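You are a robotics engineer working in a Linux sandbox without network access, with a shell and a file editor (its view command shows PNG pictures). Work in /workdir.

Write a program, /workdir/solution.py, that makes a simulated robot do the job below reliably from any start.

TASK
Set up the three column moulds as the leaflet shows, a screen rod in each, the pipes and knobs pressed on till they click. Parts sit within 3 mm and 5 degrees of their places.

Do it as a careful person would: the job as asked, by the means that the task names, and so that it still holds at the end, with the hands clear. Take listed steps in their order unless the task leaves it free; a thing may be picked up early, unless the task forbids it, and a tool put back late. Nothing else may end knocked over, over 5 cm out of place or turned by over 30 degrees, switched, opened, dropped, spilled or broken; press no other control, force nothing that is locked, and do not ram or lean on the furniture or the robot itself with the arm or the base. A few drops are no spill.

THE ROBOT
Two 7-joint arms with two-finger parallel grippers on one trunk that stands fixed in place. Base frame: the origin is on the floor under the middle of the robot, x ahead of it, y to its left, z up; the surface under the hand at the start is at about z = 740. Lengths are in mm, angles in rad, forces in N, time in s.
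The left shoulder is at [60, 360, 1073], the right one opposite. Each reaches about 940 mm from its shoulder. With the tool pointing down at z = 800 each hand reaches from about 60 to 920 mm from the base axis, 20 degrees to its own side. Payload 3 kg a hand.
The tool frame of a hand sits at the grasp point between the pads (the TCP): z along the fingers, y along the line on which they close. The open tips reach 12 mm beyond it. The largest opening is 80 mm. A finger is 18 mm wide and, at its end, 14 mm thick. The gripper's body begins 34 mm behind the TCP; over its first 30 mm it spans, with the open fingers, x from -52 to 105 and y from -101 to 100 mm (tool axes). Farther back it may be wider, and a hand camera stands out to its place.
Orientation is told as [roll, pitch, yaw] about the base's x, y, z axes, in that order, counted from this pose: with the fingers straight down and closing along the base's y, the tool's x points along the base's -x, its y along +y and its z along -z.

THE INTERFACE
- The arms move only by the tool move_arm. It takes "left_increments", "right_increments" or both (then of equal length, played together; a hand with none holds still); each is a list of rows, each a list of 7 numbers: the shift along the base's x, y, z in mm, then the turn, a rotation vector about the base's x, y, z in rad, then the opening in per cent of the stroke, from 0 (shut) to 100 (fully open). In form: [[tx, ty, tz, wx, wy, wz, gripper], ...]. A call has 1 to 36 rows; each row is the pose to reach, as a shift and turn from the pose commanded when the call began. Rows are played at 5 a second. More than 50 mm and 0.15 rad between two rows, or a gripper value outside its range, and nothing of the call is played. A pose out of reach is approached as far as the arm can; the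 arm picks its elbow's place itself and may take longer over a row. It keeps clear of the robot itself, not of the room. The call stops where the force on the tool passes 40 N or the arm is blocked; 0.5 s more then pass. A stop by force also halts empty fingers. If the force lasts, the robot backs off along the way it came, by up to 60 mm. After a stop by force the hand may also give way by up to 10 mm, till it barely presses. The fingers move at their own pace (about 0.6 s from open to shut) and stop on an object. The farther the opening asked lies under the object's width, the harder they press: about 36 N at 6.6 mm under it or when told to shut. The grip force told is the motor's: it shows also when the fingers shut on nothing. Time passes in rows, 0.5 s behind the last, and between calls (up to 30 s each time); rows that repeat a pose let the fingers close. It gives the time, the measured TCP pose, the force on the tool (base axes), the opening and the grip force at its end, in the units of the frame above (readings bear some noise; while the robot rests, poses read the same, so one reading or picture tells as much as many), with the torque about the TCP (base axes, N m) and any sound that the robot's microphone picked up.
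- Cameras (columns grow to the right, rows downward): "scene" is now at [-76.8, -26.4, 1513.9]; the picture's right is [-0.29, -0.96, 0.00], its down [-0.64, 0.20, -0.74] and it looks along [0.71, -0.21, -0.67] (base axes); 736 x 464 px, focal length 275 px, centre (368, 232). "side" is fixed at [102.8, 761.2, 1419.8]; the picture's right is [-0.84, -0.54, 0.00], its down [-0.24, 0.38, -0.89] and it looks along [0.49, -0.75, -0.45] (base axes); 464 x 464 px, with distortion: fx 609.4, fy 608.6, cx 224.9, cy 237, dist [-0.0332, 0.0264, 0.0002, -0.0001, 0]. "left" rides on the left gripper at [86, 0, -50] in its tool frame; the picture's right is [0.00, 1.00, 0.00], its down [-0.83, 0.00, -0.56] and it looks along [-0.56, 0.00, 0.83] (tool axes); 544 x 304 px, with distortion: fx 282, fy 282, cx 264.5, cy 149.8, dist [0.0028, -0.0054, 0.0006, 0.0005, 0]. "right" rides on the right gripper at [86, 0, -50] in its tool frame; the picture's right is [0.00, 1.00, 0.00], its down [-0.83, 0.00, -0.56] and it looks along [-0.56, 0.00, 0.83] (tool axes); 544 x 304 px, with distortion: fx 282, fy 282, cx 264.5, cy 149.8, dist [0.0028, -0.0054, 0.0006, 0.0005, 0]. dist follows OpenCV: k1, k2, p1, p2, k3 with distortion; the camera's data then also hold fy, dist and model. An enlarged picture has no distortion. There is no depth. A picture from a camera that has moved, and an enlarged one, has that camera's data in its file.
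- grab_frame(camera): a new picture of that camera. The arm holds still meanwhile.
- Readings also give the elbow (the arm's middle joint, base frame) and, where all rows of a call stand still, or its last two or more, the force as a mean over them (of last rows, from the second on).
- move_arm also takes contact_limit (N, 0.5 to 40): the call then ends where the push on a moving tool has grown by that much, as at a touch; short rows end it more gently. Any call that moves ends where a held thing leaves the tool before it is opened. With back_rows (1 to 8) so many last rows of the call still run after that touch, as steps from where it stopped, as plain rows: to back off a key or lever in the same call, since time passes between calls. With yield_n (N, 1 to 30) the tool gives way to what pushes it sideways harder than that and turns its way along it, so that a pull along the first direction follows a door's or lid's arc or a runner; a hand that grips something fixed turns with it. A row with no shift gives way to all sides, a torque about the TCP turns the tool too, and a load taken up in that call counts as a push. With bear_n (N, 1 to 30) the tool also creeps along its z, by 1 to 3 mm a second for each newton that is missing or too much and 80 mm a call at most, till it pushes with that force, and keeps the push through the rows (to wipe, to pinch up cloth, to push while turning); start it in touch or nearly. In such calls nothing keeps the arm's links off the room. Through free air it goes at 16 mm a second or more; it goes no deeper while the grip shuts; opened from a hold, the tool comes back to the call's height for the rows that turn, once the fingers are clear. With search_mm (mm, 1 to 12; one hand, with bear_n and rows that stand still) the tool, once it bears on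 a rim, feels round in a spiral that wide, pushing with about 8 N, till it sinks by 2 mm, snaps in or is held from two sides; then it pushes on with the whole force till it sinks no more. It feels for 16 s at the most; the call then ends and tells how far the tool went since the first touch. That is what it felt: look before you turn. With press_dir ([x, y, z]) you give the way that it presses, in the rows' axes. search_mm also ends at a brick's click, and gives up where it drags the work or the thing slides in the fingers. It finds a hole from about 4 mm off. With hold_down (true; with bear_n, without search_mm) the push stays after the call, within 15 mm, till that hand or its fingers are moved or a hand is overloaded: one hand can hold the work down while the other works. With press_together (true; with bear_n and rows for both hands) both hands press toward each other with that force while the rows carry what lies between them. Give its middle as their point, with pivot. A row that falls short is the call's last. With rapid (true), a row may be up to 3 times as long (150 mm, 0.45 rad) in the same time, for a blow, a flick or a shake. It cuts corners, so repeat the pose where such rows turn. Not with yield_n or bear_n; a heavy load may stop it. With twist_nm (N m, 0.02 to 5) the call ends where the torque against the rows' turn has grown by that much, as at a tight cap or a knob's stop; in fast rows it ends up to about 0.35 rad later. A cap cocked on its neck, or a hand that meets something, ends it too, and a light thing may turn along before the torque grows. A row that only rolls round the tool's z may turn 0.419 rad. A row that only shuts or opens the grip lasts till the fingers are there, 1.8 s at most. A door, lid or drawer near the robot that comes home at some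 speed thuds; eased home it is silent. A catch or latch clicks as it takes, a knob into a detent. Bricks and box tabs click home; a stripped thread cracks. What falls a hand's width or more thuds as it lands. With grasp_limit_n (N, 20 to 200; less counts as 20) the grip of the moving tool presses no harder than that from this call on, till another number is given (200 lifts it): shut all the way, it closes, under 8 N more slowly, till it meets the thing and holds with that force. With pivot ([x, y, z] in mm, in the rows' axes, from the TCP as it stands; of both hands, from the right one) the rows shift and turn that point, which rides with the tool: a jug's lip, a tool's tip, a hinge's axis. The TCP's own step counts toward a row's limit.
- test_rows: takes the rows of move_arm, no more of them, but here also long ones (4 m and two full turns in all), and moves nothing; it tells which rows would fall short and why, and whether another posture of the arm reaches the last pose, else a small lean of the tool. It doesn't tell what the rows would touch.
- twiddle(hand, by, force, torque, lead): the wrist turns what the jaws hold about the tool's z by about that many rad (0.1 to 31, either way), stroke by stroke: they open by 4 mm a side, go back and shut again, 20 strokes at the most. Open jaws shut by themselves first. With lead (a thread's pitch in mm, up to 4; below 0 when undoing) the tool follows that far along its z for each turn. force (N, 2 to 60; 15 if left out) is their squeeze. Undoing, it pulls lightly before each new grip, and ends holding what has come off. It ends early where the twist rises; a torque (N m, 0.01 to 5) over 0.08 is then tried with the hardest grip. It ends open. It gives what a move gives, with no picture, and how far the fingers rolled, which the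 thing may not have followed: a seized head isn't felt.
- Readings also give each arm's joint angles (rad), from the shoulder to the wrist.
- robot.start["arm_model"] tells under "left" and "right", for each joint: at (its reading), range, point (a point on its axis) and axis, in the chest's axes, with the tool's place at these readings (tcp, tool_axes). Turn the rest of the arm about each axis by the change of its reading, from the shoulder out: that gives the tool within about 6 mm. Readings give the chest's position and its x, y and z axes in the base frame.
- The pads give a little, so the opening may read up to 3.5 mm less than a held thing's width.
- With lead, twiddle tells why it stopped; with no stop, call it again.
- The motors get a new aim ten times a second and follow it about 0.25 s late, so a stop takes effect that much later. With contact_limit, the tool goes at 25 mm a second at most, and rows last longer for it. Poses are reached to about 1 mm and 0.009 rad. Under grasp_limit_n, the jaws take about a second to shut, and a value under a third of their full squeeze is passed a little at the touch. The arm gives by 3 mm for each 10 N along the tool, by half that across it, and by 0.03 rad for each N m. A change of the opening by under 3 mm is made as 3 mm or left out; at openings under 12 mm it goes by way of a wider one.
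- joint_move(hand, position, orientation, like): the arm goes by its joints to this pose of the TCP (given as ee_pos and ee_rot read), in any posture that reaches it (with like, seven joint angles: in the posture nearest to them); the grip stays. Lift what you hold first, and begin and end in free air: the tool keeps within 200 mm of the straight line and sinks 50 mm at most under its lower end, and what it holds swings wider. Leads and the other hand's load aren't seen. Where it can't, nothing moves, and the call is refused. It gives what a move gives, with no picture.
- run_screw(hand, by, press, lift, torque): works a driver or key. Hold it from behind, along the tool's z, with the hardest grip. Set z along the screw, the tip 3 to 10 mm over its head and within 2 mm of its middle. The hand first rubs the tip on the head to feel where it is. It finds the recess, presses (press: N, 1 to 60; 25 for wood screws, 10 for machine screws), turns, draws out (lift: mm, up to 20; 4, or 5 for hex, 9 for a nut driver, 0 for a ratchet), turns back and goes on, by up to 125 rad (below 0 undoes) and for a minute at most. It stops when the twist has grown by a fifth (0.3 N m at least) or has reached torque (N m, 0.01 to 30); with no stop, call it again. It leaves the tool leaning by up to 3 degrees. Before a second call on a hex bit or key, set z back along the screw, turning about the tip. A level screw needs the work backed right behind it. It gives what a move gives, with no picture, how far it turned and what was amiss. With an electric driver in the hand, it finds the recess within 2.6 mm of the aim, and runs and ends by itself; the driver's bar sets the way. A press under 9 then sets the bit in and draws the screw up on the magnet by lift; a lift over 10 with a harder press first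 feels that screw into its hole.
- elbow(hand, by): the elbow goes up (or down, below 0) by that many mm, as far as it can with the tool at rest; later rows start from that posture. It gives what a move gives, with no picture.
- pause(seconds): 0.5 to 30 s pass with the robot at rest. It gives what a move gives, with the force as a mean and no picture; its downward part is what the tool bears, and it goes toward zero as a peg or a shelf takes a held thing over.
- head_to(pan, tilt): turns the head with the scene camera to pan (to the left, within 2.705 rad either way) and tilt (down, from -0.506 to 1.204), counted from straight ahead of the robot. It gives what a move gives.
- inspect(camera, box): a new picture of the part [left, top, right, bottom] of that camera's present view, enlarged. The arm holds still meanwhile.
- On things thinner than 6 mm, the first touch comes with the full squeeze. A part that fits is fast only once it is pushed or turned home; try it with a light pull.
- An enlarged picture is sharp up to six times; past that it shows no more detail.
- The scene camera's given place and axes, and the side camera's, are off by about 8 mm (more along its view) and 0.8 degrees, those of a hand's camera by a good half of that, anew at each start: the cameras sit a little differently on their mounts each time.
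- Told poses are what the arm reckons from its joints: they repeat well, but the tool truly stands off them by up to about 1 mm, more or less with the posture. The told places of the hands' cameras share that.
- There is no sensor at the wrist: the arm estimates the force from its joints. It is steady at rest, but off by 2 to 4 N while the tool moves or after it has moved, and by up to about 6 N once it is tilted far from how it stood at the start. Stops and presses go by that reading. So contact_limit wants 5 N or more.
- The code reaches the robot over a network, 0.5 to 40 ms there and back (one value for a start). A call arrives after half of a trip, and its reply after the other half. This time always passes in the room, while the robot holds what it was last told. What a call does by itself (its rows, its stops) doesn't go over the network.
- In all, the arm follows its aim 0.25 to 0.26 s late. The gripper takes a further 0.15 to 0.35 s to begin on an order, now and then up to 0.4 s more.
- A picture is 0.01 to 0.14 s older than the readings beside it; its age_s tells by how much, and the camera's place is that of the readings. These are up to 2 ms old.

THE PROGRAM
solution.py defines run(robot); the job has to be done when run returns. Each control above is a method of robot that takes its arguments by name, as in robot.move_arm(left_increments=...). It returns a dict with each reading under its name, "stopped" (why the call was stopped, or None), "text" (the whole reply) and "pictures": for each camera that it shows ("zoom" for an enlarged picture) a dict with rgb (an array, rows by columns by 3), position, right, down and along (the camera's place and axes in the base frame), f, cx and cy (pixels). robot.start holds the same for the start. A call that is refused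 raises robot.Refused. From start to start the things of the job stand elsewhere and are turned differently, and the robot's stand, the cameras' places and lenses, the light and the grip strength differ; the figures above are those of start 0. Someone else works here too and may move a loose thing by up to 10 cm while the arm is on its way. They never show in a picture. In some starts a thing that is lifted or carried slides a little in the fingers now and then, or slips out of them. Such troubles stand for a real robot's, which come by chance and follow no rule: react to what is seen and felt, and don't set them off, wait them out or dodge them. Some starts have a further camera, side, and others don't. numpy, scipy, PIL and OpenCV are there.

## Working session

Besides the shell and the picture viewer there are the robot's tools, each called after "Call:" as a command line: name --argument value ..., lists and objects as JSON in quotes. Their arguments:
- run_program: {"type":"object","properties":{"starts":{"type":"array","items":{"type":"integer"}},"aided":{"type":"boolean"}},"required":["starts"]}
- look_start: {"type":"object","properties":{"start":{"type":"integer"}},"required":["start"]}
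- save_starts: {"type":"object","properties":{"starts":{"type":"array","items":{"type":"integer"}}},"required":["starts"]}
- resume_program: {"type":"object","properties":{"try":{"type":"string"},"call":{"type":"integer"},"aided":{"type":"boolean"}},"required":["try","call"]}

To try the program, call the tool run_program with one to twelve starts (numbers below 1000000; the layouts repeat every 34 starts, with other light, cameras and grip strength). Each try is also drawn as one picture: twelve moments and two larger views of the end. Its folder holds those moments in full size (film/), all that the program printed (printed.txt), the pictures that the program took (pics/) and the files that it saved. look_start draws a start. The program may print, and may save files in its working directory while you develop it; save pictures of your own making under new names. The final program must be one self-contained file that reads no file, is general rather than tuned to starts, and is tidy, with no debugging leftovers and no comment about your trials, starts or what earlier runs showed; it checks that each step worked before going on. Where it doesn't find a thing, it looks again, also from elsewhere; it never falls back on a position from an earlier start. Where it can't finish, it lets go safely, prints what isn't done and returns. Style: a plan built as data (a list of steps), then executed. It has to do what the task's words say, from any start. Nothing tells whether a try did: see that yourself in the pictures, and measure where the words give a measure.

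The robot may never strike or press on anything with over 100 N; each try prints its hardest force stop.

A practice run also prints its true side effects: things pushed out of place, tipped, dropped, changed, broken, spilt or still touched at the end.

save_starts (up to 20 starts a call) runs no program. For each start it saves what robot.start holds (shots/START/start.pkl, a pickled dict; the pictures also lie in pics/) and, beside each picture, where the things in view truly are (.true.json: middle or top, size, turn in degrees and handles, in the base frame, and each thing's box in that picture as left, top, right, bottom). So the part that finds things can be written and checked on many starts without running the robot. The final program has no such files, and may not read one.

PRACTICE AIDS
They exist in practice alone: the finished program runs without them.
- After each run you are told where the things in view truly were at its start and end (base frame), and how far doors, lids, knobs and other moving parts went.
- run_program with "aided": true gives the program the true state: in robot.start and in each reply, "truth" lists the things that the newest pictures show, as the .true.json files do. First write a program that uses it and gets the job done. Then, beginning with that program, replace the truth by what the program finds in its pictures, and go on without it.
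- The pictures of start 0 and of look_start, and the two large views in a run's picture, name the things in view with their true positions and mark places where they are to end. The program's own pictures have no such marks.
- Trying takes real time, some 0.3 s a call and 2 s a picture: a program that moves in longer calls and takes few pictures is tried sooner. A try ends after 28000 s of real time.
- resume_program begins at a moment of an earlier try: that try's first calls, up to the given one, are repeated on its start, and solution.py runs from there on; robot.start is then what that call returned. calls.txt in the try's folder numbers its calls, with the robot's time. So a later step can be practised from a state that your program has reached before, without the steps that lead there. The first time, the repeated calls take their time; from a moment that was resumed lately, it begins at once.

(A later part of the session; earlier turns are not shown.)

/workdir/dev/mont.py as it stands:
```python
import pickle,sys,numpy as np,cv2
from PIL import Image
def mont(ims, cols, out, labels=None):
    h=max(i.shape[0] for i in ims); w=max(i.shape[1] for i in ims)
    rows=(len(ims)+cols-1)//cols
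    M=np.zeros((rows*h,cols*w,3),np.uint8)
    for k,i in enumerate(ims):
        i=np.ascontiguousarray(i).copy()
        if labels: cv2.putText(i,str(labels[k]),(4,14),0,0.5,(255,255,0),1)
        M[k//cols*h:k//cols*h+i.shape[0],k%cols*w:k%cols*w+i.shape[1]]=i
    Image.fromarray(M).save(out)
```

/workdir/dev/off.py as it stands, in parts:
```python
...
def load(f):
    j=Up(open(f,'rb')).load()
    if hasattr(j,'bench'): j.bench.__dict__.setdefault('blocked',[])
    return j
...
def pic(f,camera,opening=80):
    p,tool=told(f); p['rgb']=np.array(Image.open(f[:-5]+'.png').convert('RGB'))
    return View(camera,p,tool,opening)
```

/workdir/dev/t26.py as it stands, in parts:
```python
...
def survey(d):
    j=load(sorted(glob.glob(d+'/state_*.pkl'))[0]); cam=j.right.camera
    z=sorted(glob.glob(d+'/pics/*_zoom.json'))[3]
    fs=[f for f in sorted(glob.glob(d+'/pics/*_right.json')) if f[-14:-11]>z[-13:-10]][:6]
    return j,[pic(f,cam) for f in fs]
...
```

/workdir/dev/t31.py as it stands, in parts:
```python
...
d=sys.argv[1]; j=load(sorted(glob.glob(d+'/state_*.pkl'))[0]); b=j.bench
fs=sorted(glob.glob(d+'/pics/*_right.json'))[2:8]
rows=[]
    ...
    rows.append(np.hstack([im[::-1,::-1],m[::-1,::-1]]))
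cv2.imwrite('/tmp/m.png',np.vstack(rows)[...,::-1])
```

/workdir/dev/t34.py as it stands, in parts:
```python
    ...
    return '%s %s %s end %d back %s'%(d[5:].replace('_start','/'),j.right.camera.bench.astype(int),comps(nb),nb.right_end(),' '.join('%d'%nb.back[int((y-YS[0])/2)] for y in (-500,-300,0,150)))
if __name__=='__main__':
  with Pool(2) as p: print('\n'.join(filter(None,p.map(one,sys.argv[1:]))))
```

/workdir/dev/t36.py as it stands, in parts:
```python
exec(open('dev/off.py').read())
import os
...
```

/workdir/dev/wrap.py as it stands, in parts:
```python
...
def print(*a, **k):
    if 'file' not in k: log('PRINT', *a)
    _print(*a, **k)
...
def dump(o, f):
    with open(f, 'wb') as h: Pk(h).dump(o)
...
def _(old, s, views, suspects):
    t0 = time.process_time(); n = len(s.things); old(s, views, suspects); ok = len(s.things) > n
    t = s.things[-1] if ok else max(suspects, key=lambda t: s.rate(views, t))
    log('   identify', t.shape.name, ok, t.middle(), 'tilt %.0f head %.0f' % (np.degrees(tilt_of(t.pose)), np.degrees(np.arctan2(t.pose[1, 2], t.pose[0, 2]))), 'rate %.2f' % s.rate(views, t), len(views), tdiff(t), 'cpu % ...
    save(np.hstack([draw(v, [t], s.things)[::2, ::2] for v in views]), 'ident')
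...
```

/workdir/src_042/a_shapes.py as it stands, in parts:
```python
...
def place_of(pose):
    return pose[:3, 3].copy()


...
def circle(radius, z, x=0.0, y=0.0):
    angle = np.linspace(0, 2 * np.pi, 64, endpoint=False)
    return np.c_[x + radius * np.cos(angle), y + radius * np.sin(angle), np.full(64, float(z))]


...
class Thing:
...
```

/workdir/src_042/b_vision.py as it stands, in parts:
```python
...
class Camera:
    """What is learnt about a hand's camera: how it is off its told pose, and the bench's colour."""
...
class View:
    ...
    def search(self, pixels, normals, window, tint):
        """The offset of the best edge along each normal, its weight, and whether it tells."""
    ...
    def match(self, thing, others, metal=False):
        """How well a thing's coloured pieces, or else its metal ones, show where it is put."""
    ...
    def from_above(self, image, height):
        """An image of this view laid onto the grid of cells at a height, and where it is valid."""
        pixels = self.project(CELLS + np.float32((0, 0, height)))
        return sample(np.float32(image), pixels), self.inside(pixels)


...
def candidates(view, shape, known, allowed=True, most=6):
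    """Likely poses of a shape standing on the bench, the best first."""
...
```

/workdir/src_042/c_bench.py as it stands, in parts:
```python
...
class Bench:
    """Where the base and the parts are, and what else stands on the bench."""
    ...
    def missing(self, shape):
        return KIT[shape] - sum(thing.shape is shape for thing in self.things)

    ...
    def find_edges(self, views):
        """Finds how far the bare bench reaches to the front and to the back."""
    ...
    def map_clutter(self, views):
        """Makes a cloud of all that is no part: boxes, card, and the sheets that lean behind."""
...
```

```bash
cd /workdir && cat > dev/t40.py <<'EOF'
exec(open('dev/off.py').read())
from multiprocessing import Pool
def replay(d):
    cam=Camera(); Z=sorted(glob.glob(d+'/pics/*_zoom.json'))[:4]; R=[f for f in sorted(glob.glob(d+'/pics/*_right.json')) if '/000_' not in f]
    num=lambda f:int(f.split('/')[-1][:3])
    first=[f for f in R if num(f)<num(Z[0])][-1]; S=[f for f in R if num(f)>num(Z[3])][:6]
    v=pic(first,cam)
    for pose in candidates(v,BASE,[],most=3):
        t=Thing(BASE,pose); fit([v],[t],[],(10,10,8,0,0,0.05),(12,8,5,3,2,1.5))
        if v.match(t,[]).merit>0.3: base=Thing(BASE,pose); break
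    close=[pic(f,cam) for f in Z]; views=[pic(f,cam) for f in S]
    fit(close,[base],[],(10,10,0,0,0,0.05),(12,10,8,6,4),camera_spread=(8,8,8,0,0,0))
    fit(close+views,[base],[],(3,3,0,0,0,0.02),(4,3,2,1,0.7,0.5,0.5),camera_spread=(4,4,4,0.01,0.01,0.01))
    return base,views
def one(d):
    try: base,views=replay(d)
    except Exception as e: return '%s fail %r'%(d,e)
    b=Bench(base); b.search(views,least=0.7); n=len(b.things); b.find_edges(views); b.search(views); o=[]
    for k,t in enumerate(b.things[1:],1):
        M=[v.match(t,b.things) for v in views]
        o.append((t.shape.name,place_of(t.pose)[:2],k>=n,b.rate(views,t),M))
    return d,o,[k.name for k in KIT if b.missing(k)]
if __name__=='__main__':
  with Pool(2) as p: R=p.map(one,sys.argv[1:])
  pickle.dump([r if isinstance(r,str) else (r[0],[(a,b,c,e,[tuple(m) for m in M]) for a,b,c,e,M in r[1]],r[2]) for r in R],open('/tmp/t40.pkl','wb'))
  for r in R:
    if isinstance(r,str): print(r); continue
    print(r[0],'missing',r[2],'min rate %.2f'%min(x[3] for x in r[1]))
    for name,p,late,rate,M in r[1]:
        if rate<0.62 or p[1]>60 or late and name=='knob': print('    ',name,p,'late' if late else '','rate %.2f'%rate,' '.join('%.2f/%.2f'%m for m in M))
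EOF
time python dev/t40.py runs/043_start*
```

```text
runs/043_start246 missing [] min rate 0.78
runs/043_start249 missing [] min rate 0.78
     knob [ 609.07 -230.4 ] late rate 0.90 0.00/0.00 0.71/1.00 1.00/0.83 1.00/1.00 0.00/0.00 0.00/0.00
runs/043_start252 missing [] min rate 0.80
runs/043_start255 missing [] min rate 0.71
runs/043_start258 missing [] min rate 0.70
runs/043_start261 missing [] min rate 0.82
runs/043_start264 missing [] min rate 0.83
runs/043_start265 missing [] min rate 0.77
runs/043_start30 missing [] min rate 0.70
     knob [531.99 247.52] late rate 0.70 0.00/0.00 0.00/0.00 0.00/0.00 0.68/0.80 0.00/0.00 0.00/0.00
runs/043_start31 missing [] min rate 0.79
runs/043_start32 missing [] min rate 0.76
runs/043_start33 missing [] min rate 0.62
     knob [679.63  73.44] late rate 0.62 0.00/0.00 0.00/0.00 0.45/0.83 0.52/0.53 0.71/0.65 0.00/0.00
real	1m11.541s
user	2m18.147s
sys	0m0.719s
```

```bash
cd /workdir && time python dev/t40.py runs/043_start* runs/042_start* runs/041_start* runs/032_start* runs/031_start* runs/027_start* runs/022_start* 2>&1 | grep -v "missing \[\] min" | cut -c1-200; cat > /tmp/s.py <<'EOF'
import pickle,numpy as np,collections
R=[r for r in pickle.load(open('/tmp/t40.pkl','rb')) if not isinstance(r,str)]
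S=collections.defaultdict(list)
for d,o,m in R:
    for name,p,late,rate,M in o:
        good=sum(s*sh for s,sh in M if sh>0.72)
        S[name].append((good,rate,max(s*sh for s,sh in M),d[5:],p.round()))
for n,v in S.items():
    v.sort(key=lambda x:x[0]); print(n,len(v))
    for x in v[:7]: print('   good %.2f rate %.2f best %.2f'%x[:3],*x[3:])
EOF
python /tmp/s.py
```

```text
     knob [ 609.07 -230.4 ] late rate 0.90 0.00/0.00 0.71/1.00 1.00/0.83 1.00/1.00 0.00/0.00 0.00/0.00
     knob [531.99 247.52] late rate 0.70 0.00/0.00 0.00/0.00 0.00/0.00 0.68/0.80 0.00/0.00 0.00/0.00
     knob [679.63  73.44] late rate 0.62 0.00/0.00 0.00/0.00 0.45/0.83 0.52/0.53 0.71/0.65 0.00/0.00
     knob [850.08 159.46] late rate 0.17 0.00/0.00 0.00/0.00 0.44/0.92 1.00/0.15 1.00/0.03 1.00/0.00
     knob [ 621.23 -242.43] late rate 0.77 0.00/0.00 0.97/0.76 0.93/0.73 0.51/1.00 0.00/0.00 0.00/0.00
     knob [ 576.15 -242.84] late rate 0.86 0.00/0.00 0.60/1.00 1.00/0.78 1.00/0.94 0.00/0.00 0.00/0.00
     knob [ 619.74 -243.3 ] late rate 0.81 0.00/0.00 0.92/0.82 0.81/0.82 0.46/0.94 0.00/0.00 0.00/0.00
     knob [ 621.36 -242.79] late rate 0.79 0.00/0.00 0.96/0.85 1.00/0.71 0.46/1.00 0.00/0.00 0.00/0.00
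     knob [ 652.47 -249.25] late rate 0.90 0.00/0.00 1.00/1.00 1.00/0.91 0.17/0.75 0.00/0.00 0.00/0.00
     knob [ 611.15 -251.77] late rate 0.77 0.00/0.00 1.00/0.81 1.00/0.77 1.00/0.81 0.00/0.00 0.00/0.00
     knob [ 621.23 -242.79] late rate 0.84 0.00/0.00 0.91/0.82 1.00/0.86 0.49/1.00 0.00/0.00 0.00/0.00
runs/032_start29 missing ['knob'] min rate 0.77
     knob [ 595.07 -234.55] late rate 0.94 0.00/0.00 0.93/0.95 1.00/0.97 1.00/1.00 0.00/0.00 0.00/0.00
     knob [841.81 151.38] late rate 0.15 0.00/0.00 0.00/0.00 0.42/0.91 1.00/0.00 1.00/0.14 1.00/0.00
     knob [ 621.54 -198.47] late rate 0.80 0.00/0.00 0.00/0.00 1.00/0.90 0.51/0.77 0.00/0.00 0.00/0.00
     knob [ 610.98 -229.14] late rate 0.79 0.00/0.00 0.69/1.00 0.99/0.69 0.94/0.82 0.00/0.00 0.00/0.00
pipe 237
   good 1.18 rate 0.71 best 0.66 032_start25 [ 873. -119.]
   good 1.20 rate 0.69 best 0.68 041_start229 [ 874. -119.]
   good 1.25 rate 0.74 best 0.72 031_start86 [ 880. -117.]
   good 1.25 rate 0.68 best 0.68 043_start33 [ 851. -129.]
   good 1.42 rate 0.73 best 0.79 022_start48 [ 840. -114.]
   good 1.51 rate 0.73 best 0.71 022_start36 [ 861. -136.]
   good 1.58 rate 0.73 best 0.68 027_start47 [ 829. -124.]
rod 237
   good 1.00 rate 0.72 best 1.00 032_start24 [ 657. -440.]
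   good 1.00 rate 0.76 best 1.00 032_start24 [ 632. -535.]
   good 1.61 rate 0.83 best 0.86 032_start26 [ 671. -516.]
   good 1.66 rate 0.84 best 0.86 041_start26 [ 671. -516.]
   good 1.71 rate 0.85 best 0.91 027_start37 [ 639. -538.]
   good 1.71 rate 0.82 best 0.92 031_start86 [ 666. -487.]
   good 1.78 rate 0.84 best 1.00 042_start173 [ 639. -537.]
yoke 79
   good 1.83 rate 0.71 best 0.84 032_start24 [ 740. -333.]
   good 2.25 rate 0.73 best 0.85 022_start38 [ 702. -315.]
   good 2.39 rate 0.79 best 0.82 032_start28 [ 715. -328.]
   good 2.50 rate 0.77 best 0.81 043_start255 [ 707. -333.]
   good 2.52 rate 0.75 best 0.76 031_start85 [ 706. -332.]
   good 2.59 rate 0.74 best 0.80 027_start82 [ 703. -336.]
   good 2.88 rate 0.78 best 0.81 043_start246 [ 695. -315.]
bung 237
   good 0.91 rate 0.63 best 0.91 032_start28 [867. -13.]
   good 1.07 rate 0.69 best 0.99 032_start28 [651. -10.]
   good 1.70 rate 0.70 best 0.96 032_start28 [740.  -3.]
   good 1.79 rate 0.85 best 0.90 043_start32 [629.  45.]
   good 1.95 rate 0.83 best 1.00 041_start28 [651. -10.]
   good 2.02 rate 0.88 best 0.94 022_start50 [655.  13.]
   good 2.23 rate 0.84 best 0.85 022_start44 [630.  18.]
lid 237
   good 0.61 rate 0.70 best 0.69 022_start38 [ 852. -637.]
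   good 0.72 rate 0.67 best 0.72 031_start77 [ 824. -602.]
   good 0.90 rate 0.77 best 0.90 042_start139 [ 636. -657.]
   good 0.92 rate 0.71 best 0.92 043_start255 [ 749. -694.]
   good 0.95 rate 0.75 best 0.95 027_start40 [ 635. -588.]
   good 1.37 rate 0.75 best 0.79 041_start27 [ 818. -640.]
   good 1.40 rate 0.79 best 0.88 041_start139 [ 636. -657.]
knob 236
   good 0.37 rate 0.62 best 0.46 043_start33 [680.  73.]
   good 0.38 rate 0.15 best 0.38 031_start83 [842. 151.]
   good 0.41 rate 0.17 best 0.41 042_start126 [850. 159.]
   good 0.46 rate 0.67 best 0.59 022_start52 [ 621. -195.]
   good 0.55 rate 0.70 best 0.55 043_start30 [532. 248.]
   good 1.00 rate 0.81 best 1.00 042_start165 [ 614. -181.]
   good 1.26 rate 0.78 best 0.84 027_start46 [ 594. -229.]
real	7m51.374s
user	15m14.878s
sys	0m2.895s
```

```bash
cd /workdir && cat > dev/t41.py <<'EOF'
exec(open('dev/t40.py').read().split("def one")[0])
def one(d):
    base,views=replay(d)
    b=Bench(base); b.search(views,least=0.7); b.find_edges(views); b.search(views); b.map_clutter(views)
    out=[]
    for v in (views[3],views[4],views[5]):
        im,valid=v.from_above(v.rgb,810); im=np.uint8(np.clip(im*1.4,0,255)*valid[...,None])
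        i0,i1,j0,j1=60,190,420,580; k=3
        c=cv2.resize(im[i0:i1,j0:j1],None,fx=k,fy=k,interpolation=cv2.INTER_CUBIC)
        for p in b.clutter[abs(b.clutter[:,2]-812)<1]:
            cv2.circle(c,(int(((p[1]-YS[0])/2-j0+.5)*k),int(((p[0]-XS[0])/2-i0+.5)*k)),1,(255,0,0),-1)
        out.append(c[::-1,::-1])
    print(d,[ (t.shape.name,place_of(t.pose)[:2]) for t in b.things if t.pose[1,3]>50])
    return np.hstack(out)
if __name__=='__main__':
  with Pool(2) as p: R=p.map(one,sys.argv[1:])
  cv2.imwrite('/tmp/m.png',np.vstack(R)[...,::-1])
EOF
python dev/t41.py runs/043_start33 runs/044_start33 runs/043_start32
```

```text
runs/043_start33 [('knob', array([679.63,  73.44]))]
runs/044_start33 [('knob', array([845.15, 155.79]))]
runs/043_start32 []
```

View /tmp/m.png

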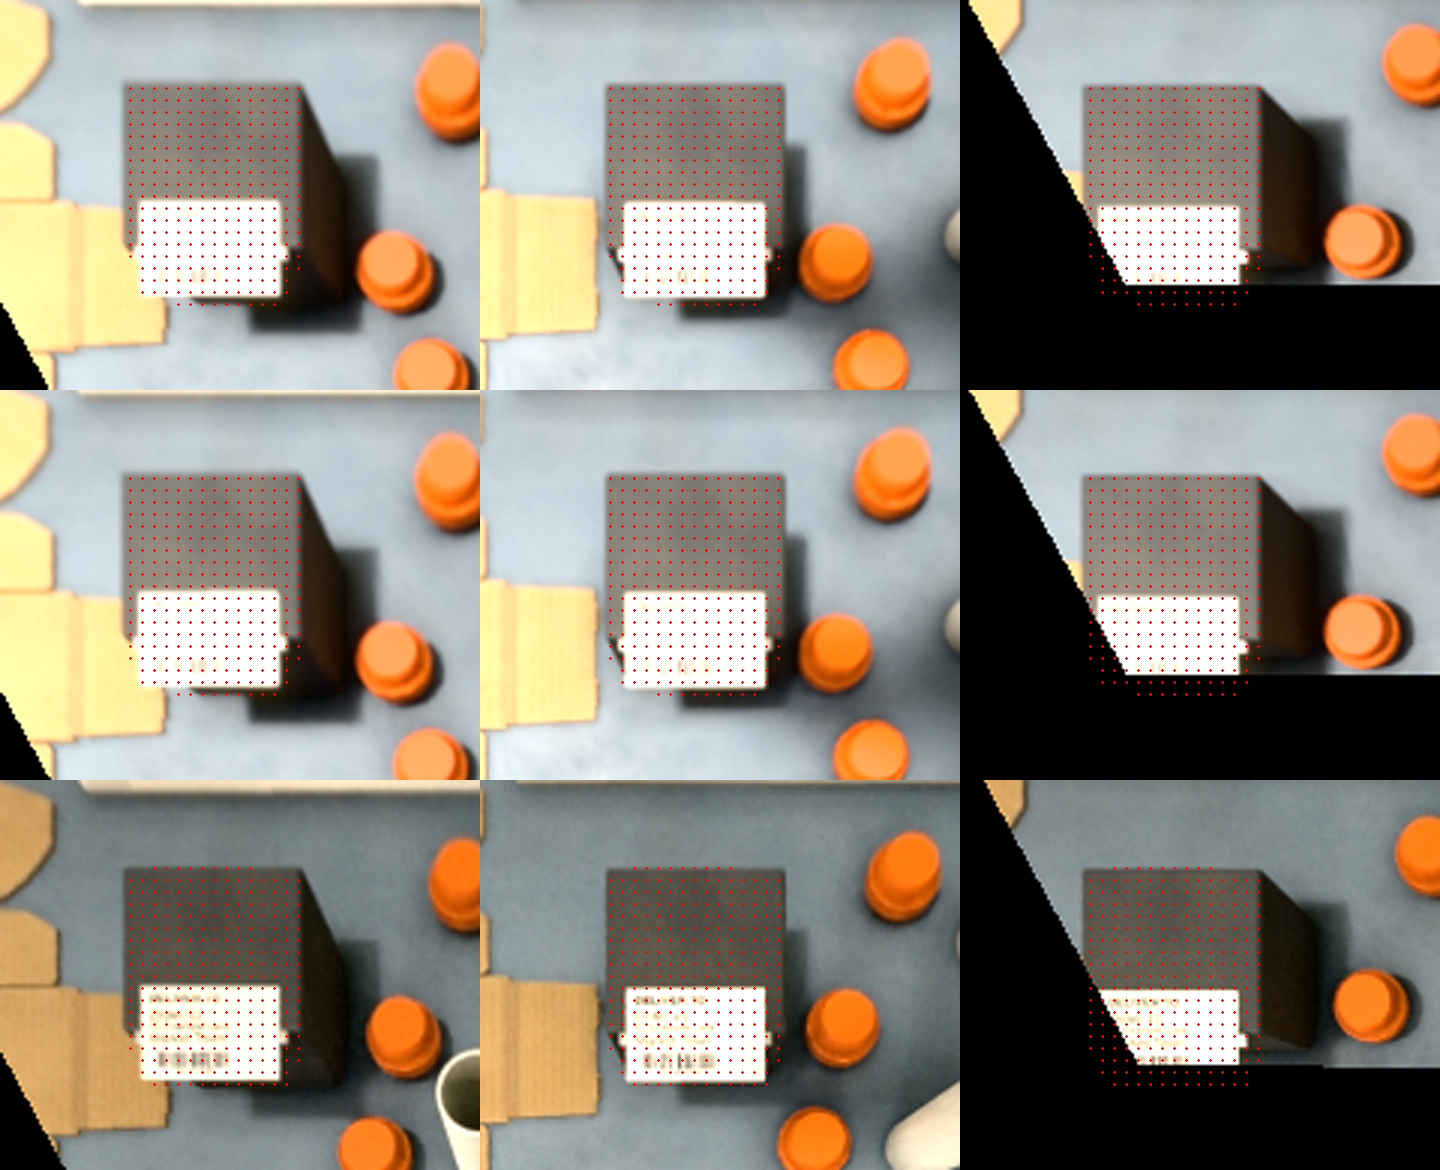

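Call:
resume_program --try "043_start32" --call 156

```text
start 32: the program ran to its end; ended at 231 s after 0 calls; force stops 0; side effects: column pipe1 is still touched; picture: runs/048_start32/film.png
truly, at the start (base frame, mm): foot bung middle [631.0, 45.0, 757.0], turned -103.0 degrees; flower screen rod middle [604.0, -494.0, 811.0], turned -94.0 degrees; guide lid middle [617.0, -635.0, 750.0], turned -124.0 degrees; foot bung middle [722.0, 22.0, 757.0], turned -81.0 degrees; flower screen rod middle [759.0, -516.0, 811.0], turned -88.0 degrees; guide lid middle [713.0, -655.0, 750.0], turned -81.0 degrees; foot bung middle [841.0, -26.0, 757.0], turned -102.0 degrees; flower screen rod middle [828.0, -554.0, 811.0], turned -82.0 degrees; guide lid middle [862.0, -645.0, 750.0], turned -68.0 degrees; pipe yoke middle [703.0, -319.0, 745.0], turned -97.0 degrees; mould pipe middle [631.0, -44.0, 795.0], turned 5.0 degrees; pull knob middle [597.0, -256.0, 751.0], turned 18.0 degrees; mould pipe middle [635.0, -116.0, 795.0], turned -3.0 degrees; pull knob middle [605.0, -202.0, 751.0], turned -28.0 degrees; mould pipe middle [801.0, -103.0, 795.0], turned 11.0 degrees; pull knob middle [616.0, -377.0, 751.0], turned 14.0 degrees
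truly, at the end (base frame, mm): foot bung middle [824.0, -310.0, 765.0], turned -117.0 degrees; flower screen rod middle [604.0, -494.0, 811.0], turned -94.0 degrees; guide lid middle [617.0, -635.0, 750.0], turned -124.0 degrees; foot bung middle [824.0, -230.0, 765.0], turned -111.0 degrees; flower screen rod middle [759.0, -516.0, 811.0], turned -88.0 degrees; guide lid middle [713.0, -655.0, 750.0], turned -81.0 degrees; foot bung middle [825.0, -389.0, 765.0], turned 151.0 degrees; flower screen rod middle [828.0, -554.0, 811.0], turned -82.0 degrees; guide lid middle [862.0, -645.0, 750.0], turned -68.0 degrees; pipe yoke middle [703.0, -319.0, 745.0], turned -97.0 degrees; mould pipe middle [824.0, -310.0, 825.0], turned -15.0 degrees; pull knob middle [597.0, -256.0, 751.0], turned 18.0 degrees; mould pipe middle [826.0, -389.0, 825.0], turned -56.0 degrees; pull knob middle [605.0, -202.0, 751.0], turned -28.0 degrees; mould pipe middle [824.0, -230.0, 825.0], turned 16.0 degrees; pull knob middle [616.0, -377.0, 751.0], turned 14.0 degrees
t: 230.9
left_ee_pos: [449.0, 430.5, 1099.9]
left_ee_rot: [0.0, 0.0, 0.0]
left_force: [0.0, 0.8, -1.2]
left_ft_torque: [-0.19, -0.15, 0.05]
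left_gripper_width: 80.1
left_gripper_force: 0.1
left_joint angles: [-0.204, -0.492, 0.023, 2.489, 0.012, 1.145, -0.19]
left_elbow: [-14.0, 343.2, 1390.8]
right_ee_pos: [825.7, -388.7, 864.9]
right_ee_rot: [0.0, -0.005, -1.037]
right_force: [2.1, -1.3, 2.4]
right_ft_torque: [0.19, 0.03, 0.04]
right_gripper_width: 49.1
right_gripper_force: 25.2
right_joint angles: [0.068, 0.948, -0.164, 1.152, 0.148, 1.049, 0.935]
right_elbow: [364.2, -353.0, 1191.0]
right joints allow a turn about the tool's z of: [1.222, -4.887]
chest position: [0.1, 0.1, 1073.1]
chest axes: [[1.0, 0.0, 0.0], [0.0, 1.0, 0.0], [0.0, 0.0, 1.0]]
head pan, tilt: [-0.225, 0.726]
```

Call:
resume_program --try "043_start32" --call 172

```text
start 32: the program ran to its end; ended at 252 s after 0 calls; force stops 1, the hardest at 40 N; side effects: none; picture: runs/049_start32/film.png
truly, at the start (base frame, mm): foot bung middle [631.0, 45.0, 757.0], turned -103.0 degrees; flower screen rod middle [604.0, -494.0, 811.0], turned -94.0 degrees; guide lid middle [617.0, -635.0, 750.0], turned -124.0 degrees; foot bung middle [722.0, 22.0, 757.0], turned -81.0 degrees; flower screen rod middle [759.0, -516.0, 811.0], turned -88.0 degrees; guide lid middle [713.0, -655.0, 750.0], turned -81.0 degrees; foot bung middle [841.0, -26.0, 757.0], turned -102.0 degrees; flower screen rod middle [828.0, -554.0, 811.0], turned -82.0 degrees; guide lid middle [862.0, -645.0, 750.0], turned -68.0 degrees; pipe yoke middle [703.0, -319.0, 745.0], turned -97.0 degrees; mould pipe middle [631.0, -44.0, 795.0], turned 5.0 degrees; pull knob middle [597.0, -256.0, 751.0], turned 18.0 degrees; mould pipe middle [635.0, -116.0, 795.0], turned -3.0 degrees; pull knob middle [605.0, -202.0, 751.0], turned -28.0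 degrees; mould pipe middle [801.0, -103.0, 795.0], turned 11.0 degrees; pull knob middle [616.0, -377.0, 751.0], turned 14.0 degrees
truly, at the end (base frame, mm): foot bung middle [824.0, -310.0, 765.0], turned -117.0 degrees; flower screen rod middle [604.0, -494.0, 811.0], turned -94.0 degrees; guide lid middle [617.0, -635.0, 750.0], turned -124.0 degrees; foot bung middle [824.0, -230.0, 765.0], turned -111.0 degrees; flower screen rod middle [759.0, -516.0, 811.0], turned -88.0 degrees; guide lid middle [713.0, -655.0, 750.0], turned -81.0 degrees; flower screen rod middle [828.0, -554.0, 811.0], turned -82.0 degrees; guide lid middle [862.0, -645.0, 750.0], turned -68.0 degrees; pipe yoke middle [673.0, -328.0, 745.0], turned -90.0 degrees; mould pipe middle [824.0, -310.0, 825.0], turned -15.0 degrees; pull knob middle [597.0, -256.0, 751.0], turned 18.0 degrees; pull knob middle [605.0, -202.0, 751.0], turned -28.0 degrees; mould pipe middle [824.0, -230.0, 825.0], turned 16.0 degrees; pull knob middle [616.0, -377.0, 751.0], turned 14.0 degrees; leaflet middle [1001.0, -377.0, 873.0], turned -91.0 degrees; brown mailer front wall middle [620.0, 470.0, 741.0], turned to 0.0 degrees (shut 90.0, open 0.0)
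truly, parts that move: brown mailer front wall turns from 90 (shut) to 0 (open) degrees: 0 at the start, 0 to 0 on the way, 0 at the end
t: 252.2
left_ee_pos: [449.0, 430.5, 1099.9]
left_ee_rot: [0.0, 0.0, 0.0]
left_force: [0.6, 1.2, 0.1]
left_mean force: [0.77, 1.32, -0.12]
left_ft_torque: [-0.22, -0.02, -0.09]
left_gripper_width: 80.1
left_gripper_force: 0.1
left_joint angles: [-0.204, -0.492, 0.023, 2.489, 0.012, 1.145, -0.188]
left_elbow: [-14.0, 343.1, 1390.9]
right_ee_pos: [672.5, -367.3, 752.3]
right_ee_rot: [0.004, -0.007, 0.009]
right_force: [-1.9, 0.0, 0.7]
right_mean force: [-0.51, -0.29, 2.89]
right_ft_torque: [-0.04, -0.07, -0.13]
right_gripper_width: 48.6
right_gripper_force: 0.0
right_joint angles: [-0.012, 0.712, 0.0, 1.937, 0.007, 0.483, -0.028]
right_elbow: [329.0, -363.1, 1258.1]
right joints allow a turn about the tool's z of: [2.618, -4.189]
chest position: [0.1, 0.1, 1073.1]
chest axes: [[1.0, 0.0, 0.0], [0.0, 1.0, 0.0], [0.0, 0.0, 1.0]]
head pan, tilt: [-0.225, 0.726]
stops so far: 1, the hardest at 40 N
stopped in row 1 (right hand): the force on the tool passed its limit at 40 N (the readings are from after the stop); the commanded pose is now the measured one
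```

```bash
cd /workdir && grep -n -A8 "fetch right yoke" runs/044_start32/log.txt | cut -c1-220; grep -h -B4 "force on the tool passed" runs/0[234]*/log.txt | cut -c1-200 | tail -40
```

```text
154: 184   313 fetch right yoke [ 702.12 -319.68] lean 0.00 hold 31 0.0 [ 672. -328.] cost 100
155- 186   316       look q [-0.01  0.46  0.01  1.87  0.    0.81  0.12]
156- 186   316    sight [-0.14  0.81] 0.99 0.85 true[703.0, -319.0, 745.0] tilt 0 d=[-1.02  0.13  0.  ]
157- 188   319       look q [-0.01  0.69  0.01  1.85  0.    0.6   0.12]
158- 188   319    sight [ 0.05 -0.2 ] 0.69 0.97 true[703.0, -319.0, 745.0] tilt 0 d=[-0.97 -0.07  0.  ]
159- 190   322    lower True F [-0.5 -1.7  1.1] tcp [ 697.3  -358.3   754.33] w 48.6
160- 191   323    held [ 0.19 -0.07  0.03] [-5.  5.  1.] w 29.6 grip 24.9 q [ 0.01  0.76 -0.    1.83 -0.01  0.55  0.13]
161- 193   327       look q [-0.02  0.64  0.01  1.96 -0.02  0.55  0.  ]
162- 193   327    inhand [-0.39  0.51 -0.34] [-0. 11.  1.] 0.44 0.99 true[673.0, -329.0, 777.0] tilt 0 d=[-1.08  0.73  0.06]
--
165: 197   334 fetch right yoke [ 672. -328.] lean 0.00 hold 66 0.0 final cost 54
166- 199   338       look q [-0.21  0.41  0.28  1.97 -0.16  0.78 -1.41]
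167- 199   338    sight [-0.6   0.14] 0.71 0.76 true[673.0, -328.0, 745.0] tilt 0 d=[-1.6   0.14  0.  ]
168- 201   340       look q [-0.16  0.66  0.21  1.95 -0.24  0.56 -1.35]
169- 201   340    sight [0.36 0.52] 0.45 0.93 true[673.0, -328.0, 745.0] tilt 0 d=[-1.24  0.65  0.  ]
170- 203   343    lower True F [-1.   0.   1.2] tcp [ 671.7  -326.3   754.43] w 79.6
171- 204   344    held [ 0.55  0.   -0.17] [-0. -2.  4.] w 64.0 grip 25.0 q [-0.15  0.73  0.19  1.92 -0.27  0.52 -1.35]
172- 206   348       look q [-0.09  0.89  0.25  1.13 -0.21  1.15 -1.42]
173- 206   348    inhand [0.37 0.01 0.14] [-5.  2. -1.] 0.47 0.97 true[825.0, -310.0, 911.0] tilt 0 d=[-1.22  0.39 -0.26]
  75   120    sight [0. 0.] 0.00 0.00 true[833.0, -24.0, 757.0] tilt 0 d=[ 0.38 -0.87  0.  ]
  77   122    sight [-0.   -0.39] 0.92 0.87 true[833.0, -24.0, 757.0] tilt 0 d=[ 0.38 -1.26  0.  ]
  78   123       ! stopped in row 3 (left hand): the force on the tool passed its limit at 43 N (the readings []
  78   123 PRINT Trying again, as the left arm was stopped on its way.
  78   123 fetch left bung [833.38 -25.26] lean 0.60 hold 44 0.0 [624. -16.] cost 132
  81   129    sight [0. 0.] 0.00 0.00 true[833.0, -24.0, 757.0] tilt 0 d=[ 0.38 -1.26  0.  ]
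  83   132    sight [-0.01  0.05] 0.94 0.85 true[833.0, -24.0, 757.0] tilt 0 d=[ 0.37 -1.21  0.  ]
  84   133       ! stopped in row 3 (left hand): the force on the tool passed its limit at 40 N (the readings []
  84   133 PRINT Trying again, as the left arm was stopped on its way.
  84   133 fetch left bung [833.37 -25.21] lean 0.60 hold 44 0.0 [624. -16.] cost 134
  87   140    sight [0. 0.] 0.00 0.00 true[833.0, -24.0, 757.0] tilt 0 d=[ 0.37 -1.21  0.  ]
  89   142    sight [ 0.18 -0.02] 0.96 0.70 true[833.0, -24.0, 757.0] tilt 0 d=[ 0.56 -1.22  0.  ]
  90   143       ! stopped in row 3 (left hand): the force on the tool passed its limit at 42 N (the readings []
--
 105   167 PRINT Trying again, as the hand touched something on its way to the bung.
 105   167 fetch left bung [833.49 -25.03] lean 0.60 hold 44 0.0 [624. -16.] cost 134
 107   173    sight [0. 0.] 0.00 0.00 true[833.0, -24.0, 757.0] tilt 0 d=[ 0.49 -1.03  0.  ]
 109   176    sight [-0.1  0. ] 0.91 0.90 true[833.0, -24.0, 757.0] tilt 0 d=[ 0.39 -1.03  0.  ]
 110   177       ! stopped in row 3 (left hand): the force on the tool passed its limit at 42 N (the readings []
 110   177 PRINT Trying again, as the left arm was stopped on its way.
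 110   177 fetch left bung [833.39 -25.03] lean 0.60 hold 44 0.0 [624. -16.] cost 132
 113   183    sight [0. 0.] 0.00 0.00 true[833.0, -24.0, 757.0] tilt 0 d=[ 0.39 -1.03  0.  ]
 115   186    sight [-0.1   0.14] 0.91 0.92 true[833.0, -24.0, 757.0] tilt 0 d=[ 0.29 -0.89  0.  ]
 116   187       ! stopped in row 3 (left hand): the force on the tool passed its limit at 41 N (the readings []
 116   187 PRINT Trying again, as the left arm was stopped on its way.
 116   187 fetch left bung [833.29 -24.89] lean 0.60 hold 44 0.0 [624. -16.] cost 133
 119   193    sight [0. 0.] 0.00 0.00 true[833.0, -24.0, 757.0] tilt 0 d=[ 0.29 -0.89  0.  ]
 121   196    sight [-0.04 -0.05] 0.93 0.94 true[833.0, -24.0, 757.0] tilt 0 d=[ 0.25 -0.94  0.  ]
 122   197       ! stopped in row 3 (left hand): the force on the tool passed its limit at 41 N (the readings []
 122   197 PRINT Trying again, as the left arm was stopped on its way.
 122   197 fetch left bung [833.25 -24.94] lean 0.60 hold 44 0.0 [624. -16.] cost 134
 125   203    sight [0. 0.] 0.00 0.00 true[833.0, -24.0, 757.0] tilt 0 d=[ 0.25 -0.94  0.  ]
 127   205    sight [ 0.26 -0.1 ] 0.94 0.81 true[833.0, -24.0, 757.0] tilt 0 d=[ 0.51 -1.04  0.  ]
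 128   207       ! stopped in row 3 (left hand): the force on the tool passed its limit at 41 N (the readings []
--
 152   217    held [-0.31  0.   -0.03] [0. 0. 1.] w 29.4 grip 33.2
 154   223    inhand [-0.12  0.7   0.89] [7. 3. 3.] 0.48 0.99 true[696.0, -63.0, 777.0] tilt 0 d=[ 0.21 -0.03  1.11]
 156   225    lower True F [-0.8 -0.2  3.1] tcp [660.8  -84.13 754.67] w 29.4
 156   225    let go F [-0.8 -0.2  3.1] tcp [660.8  -84.13 754.67] w 29.4
 157   226       ! stopped in row 1 (right hand): the force on the tool passed its limit at 40 N (the reading []
```

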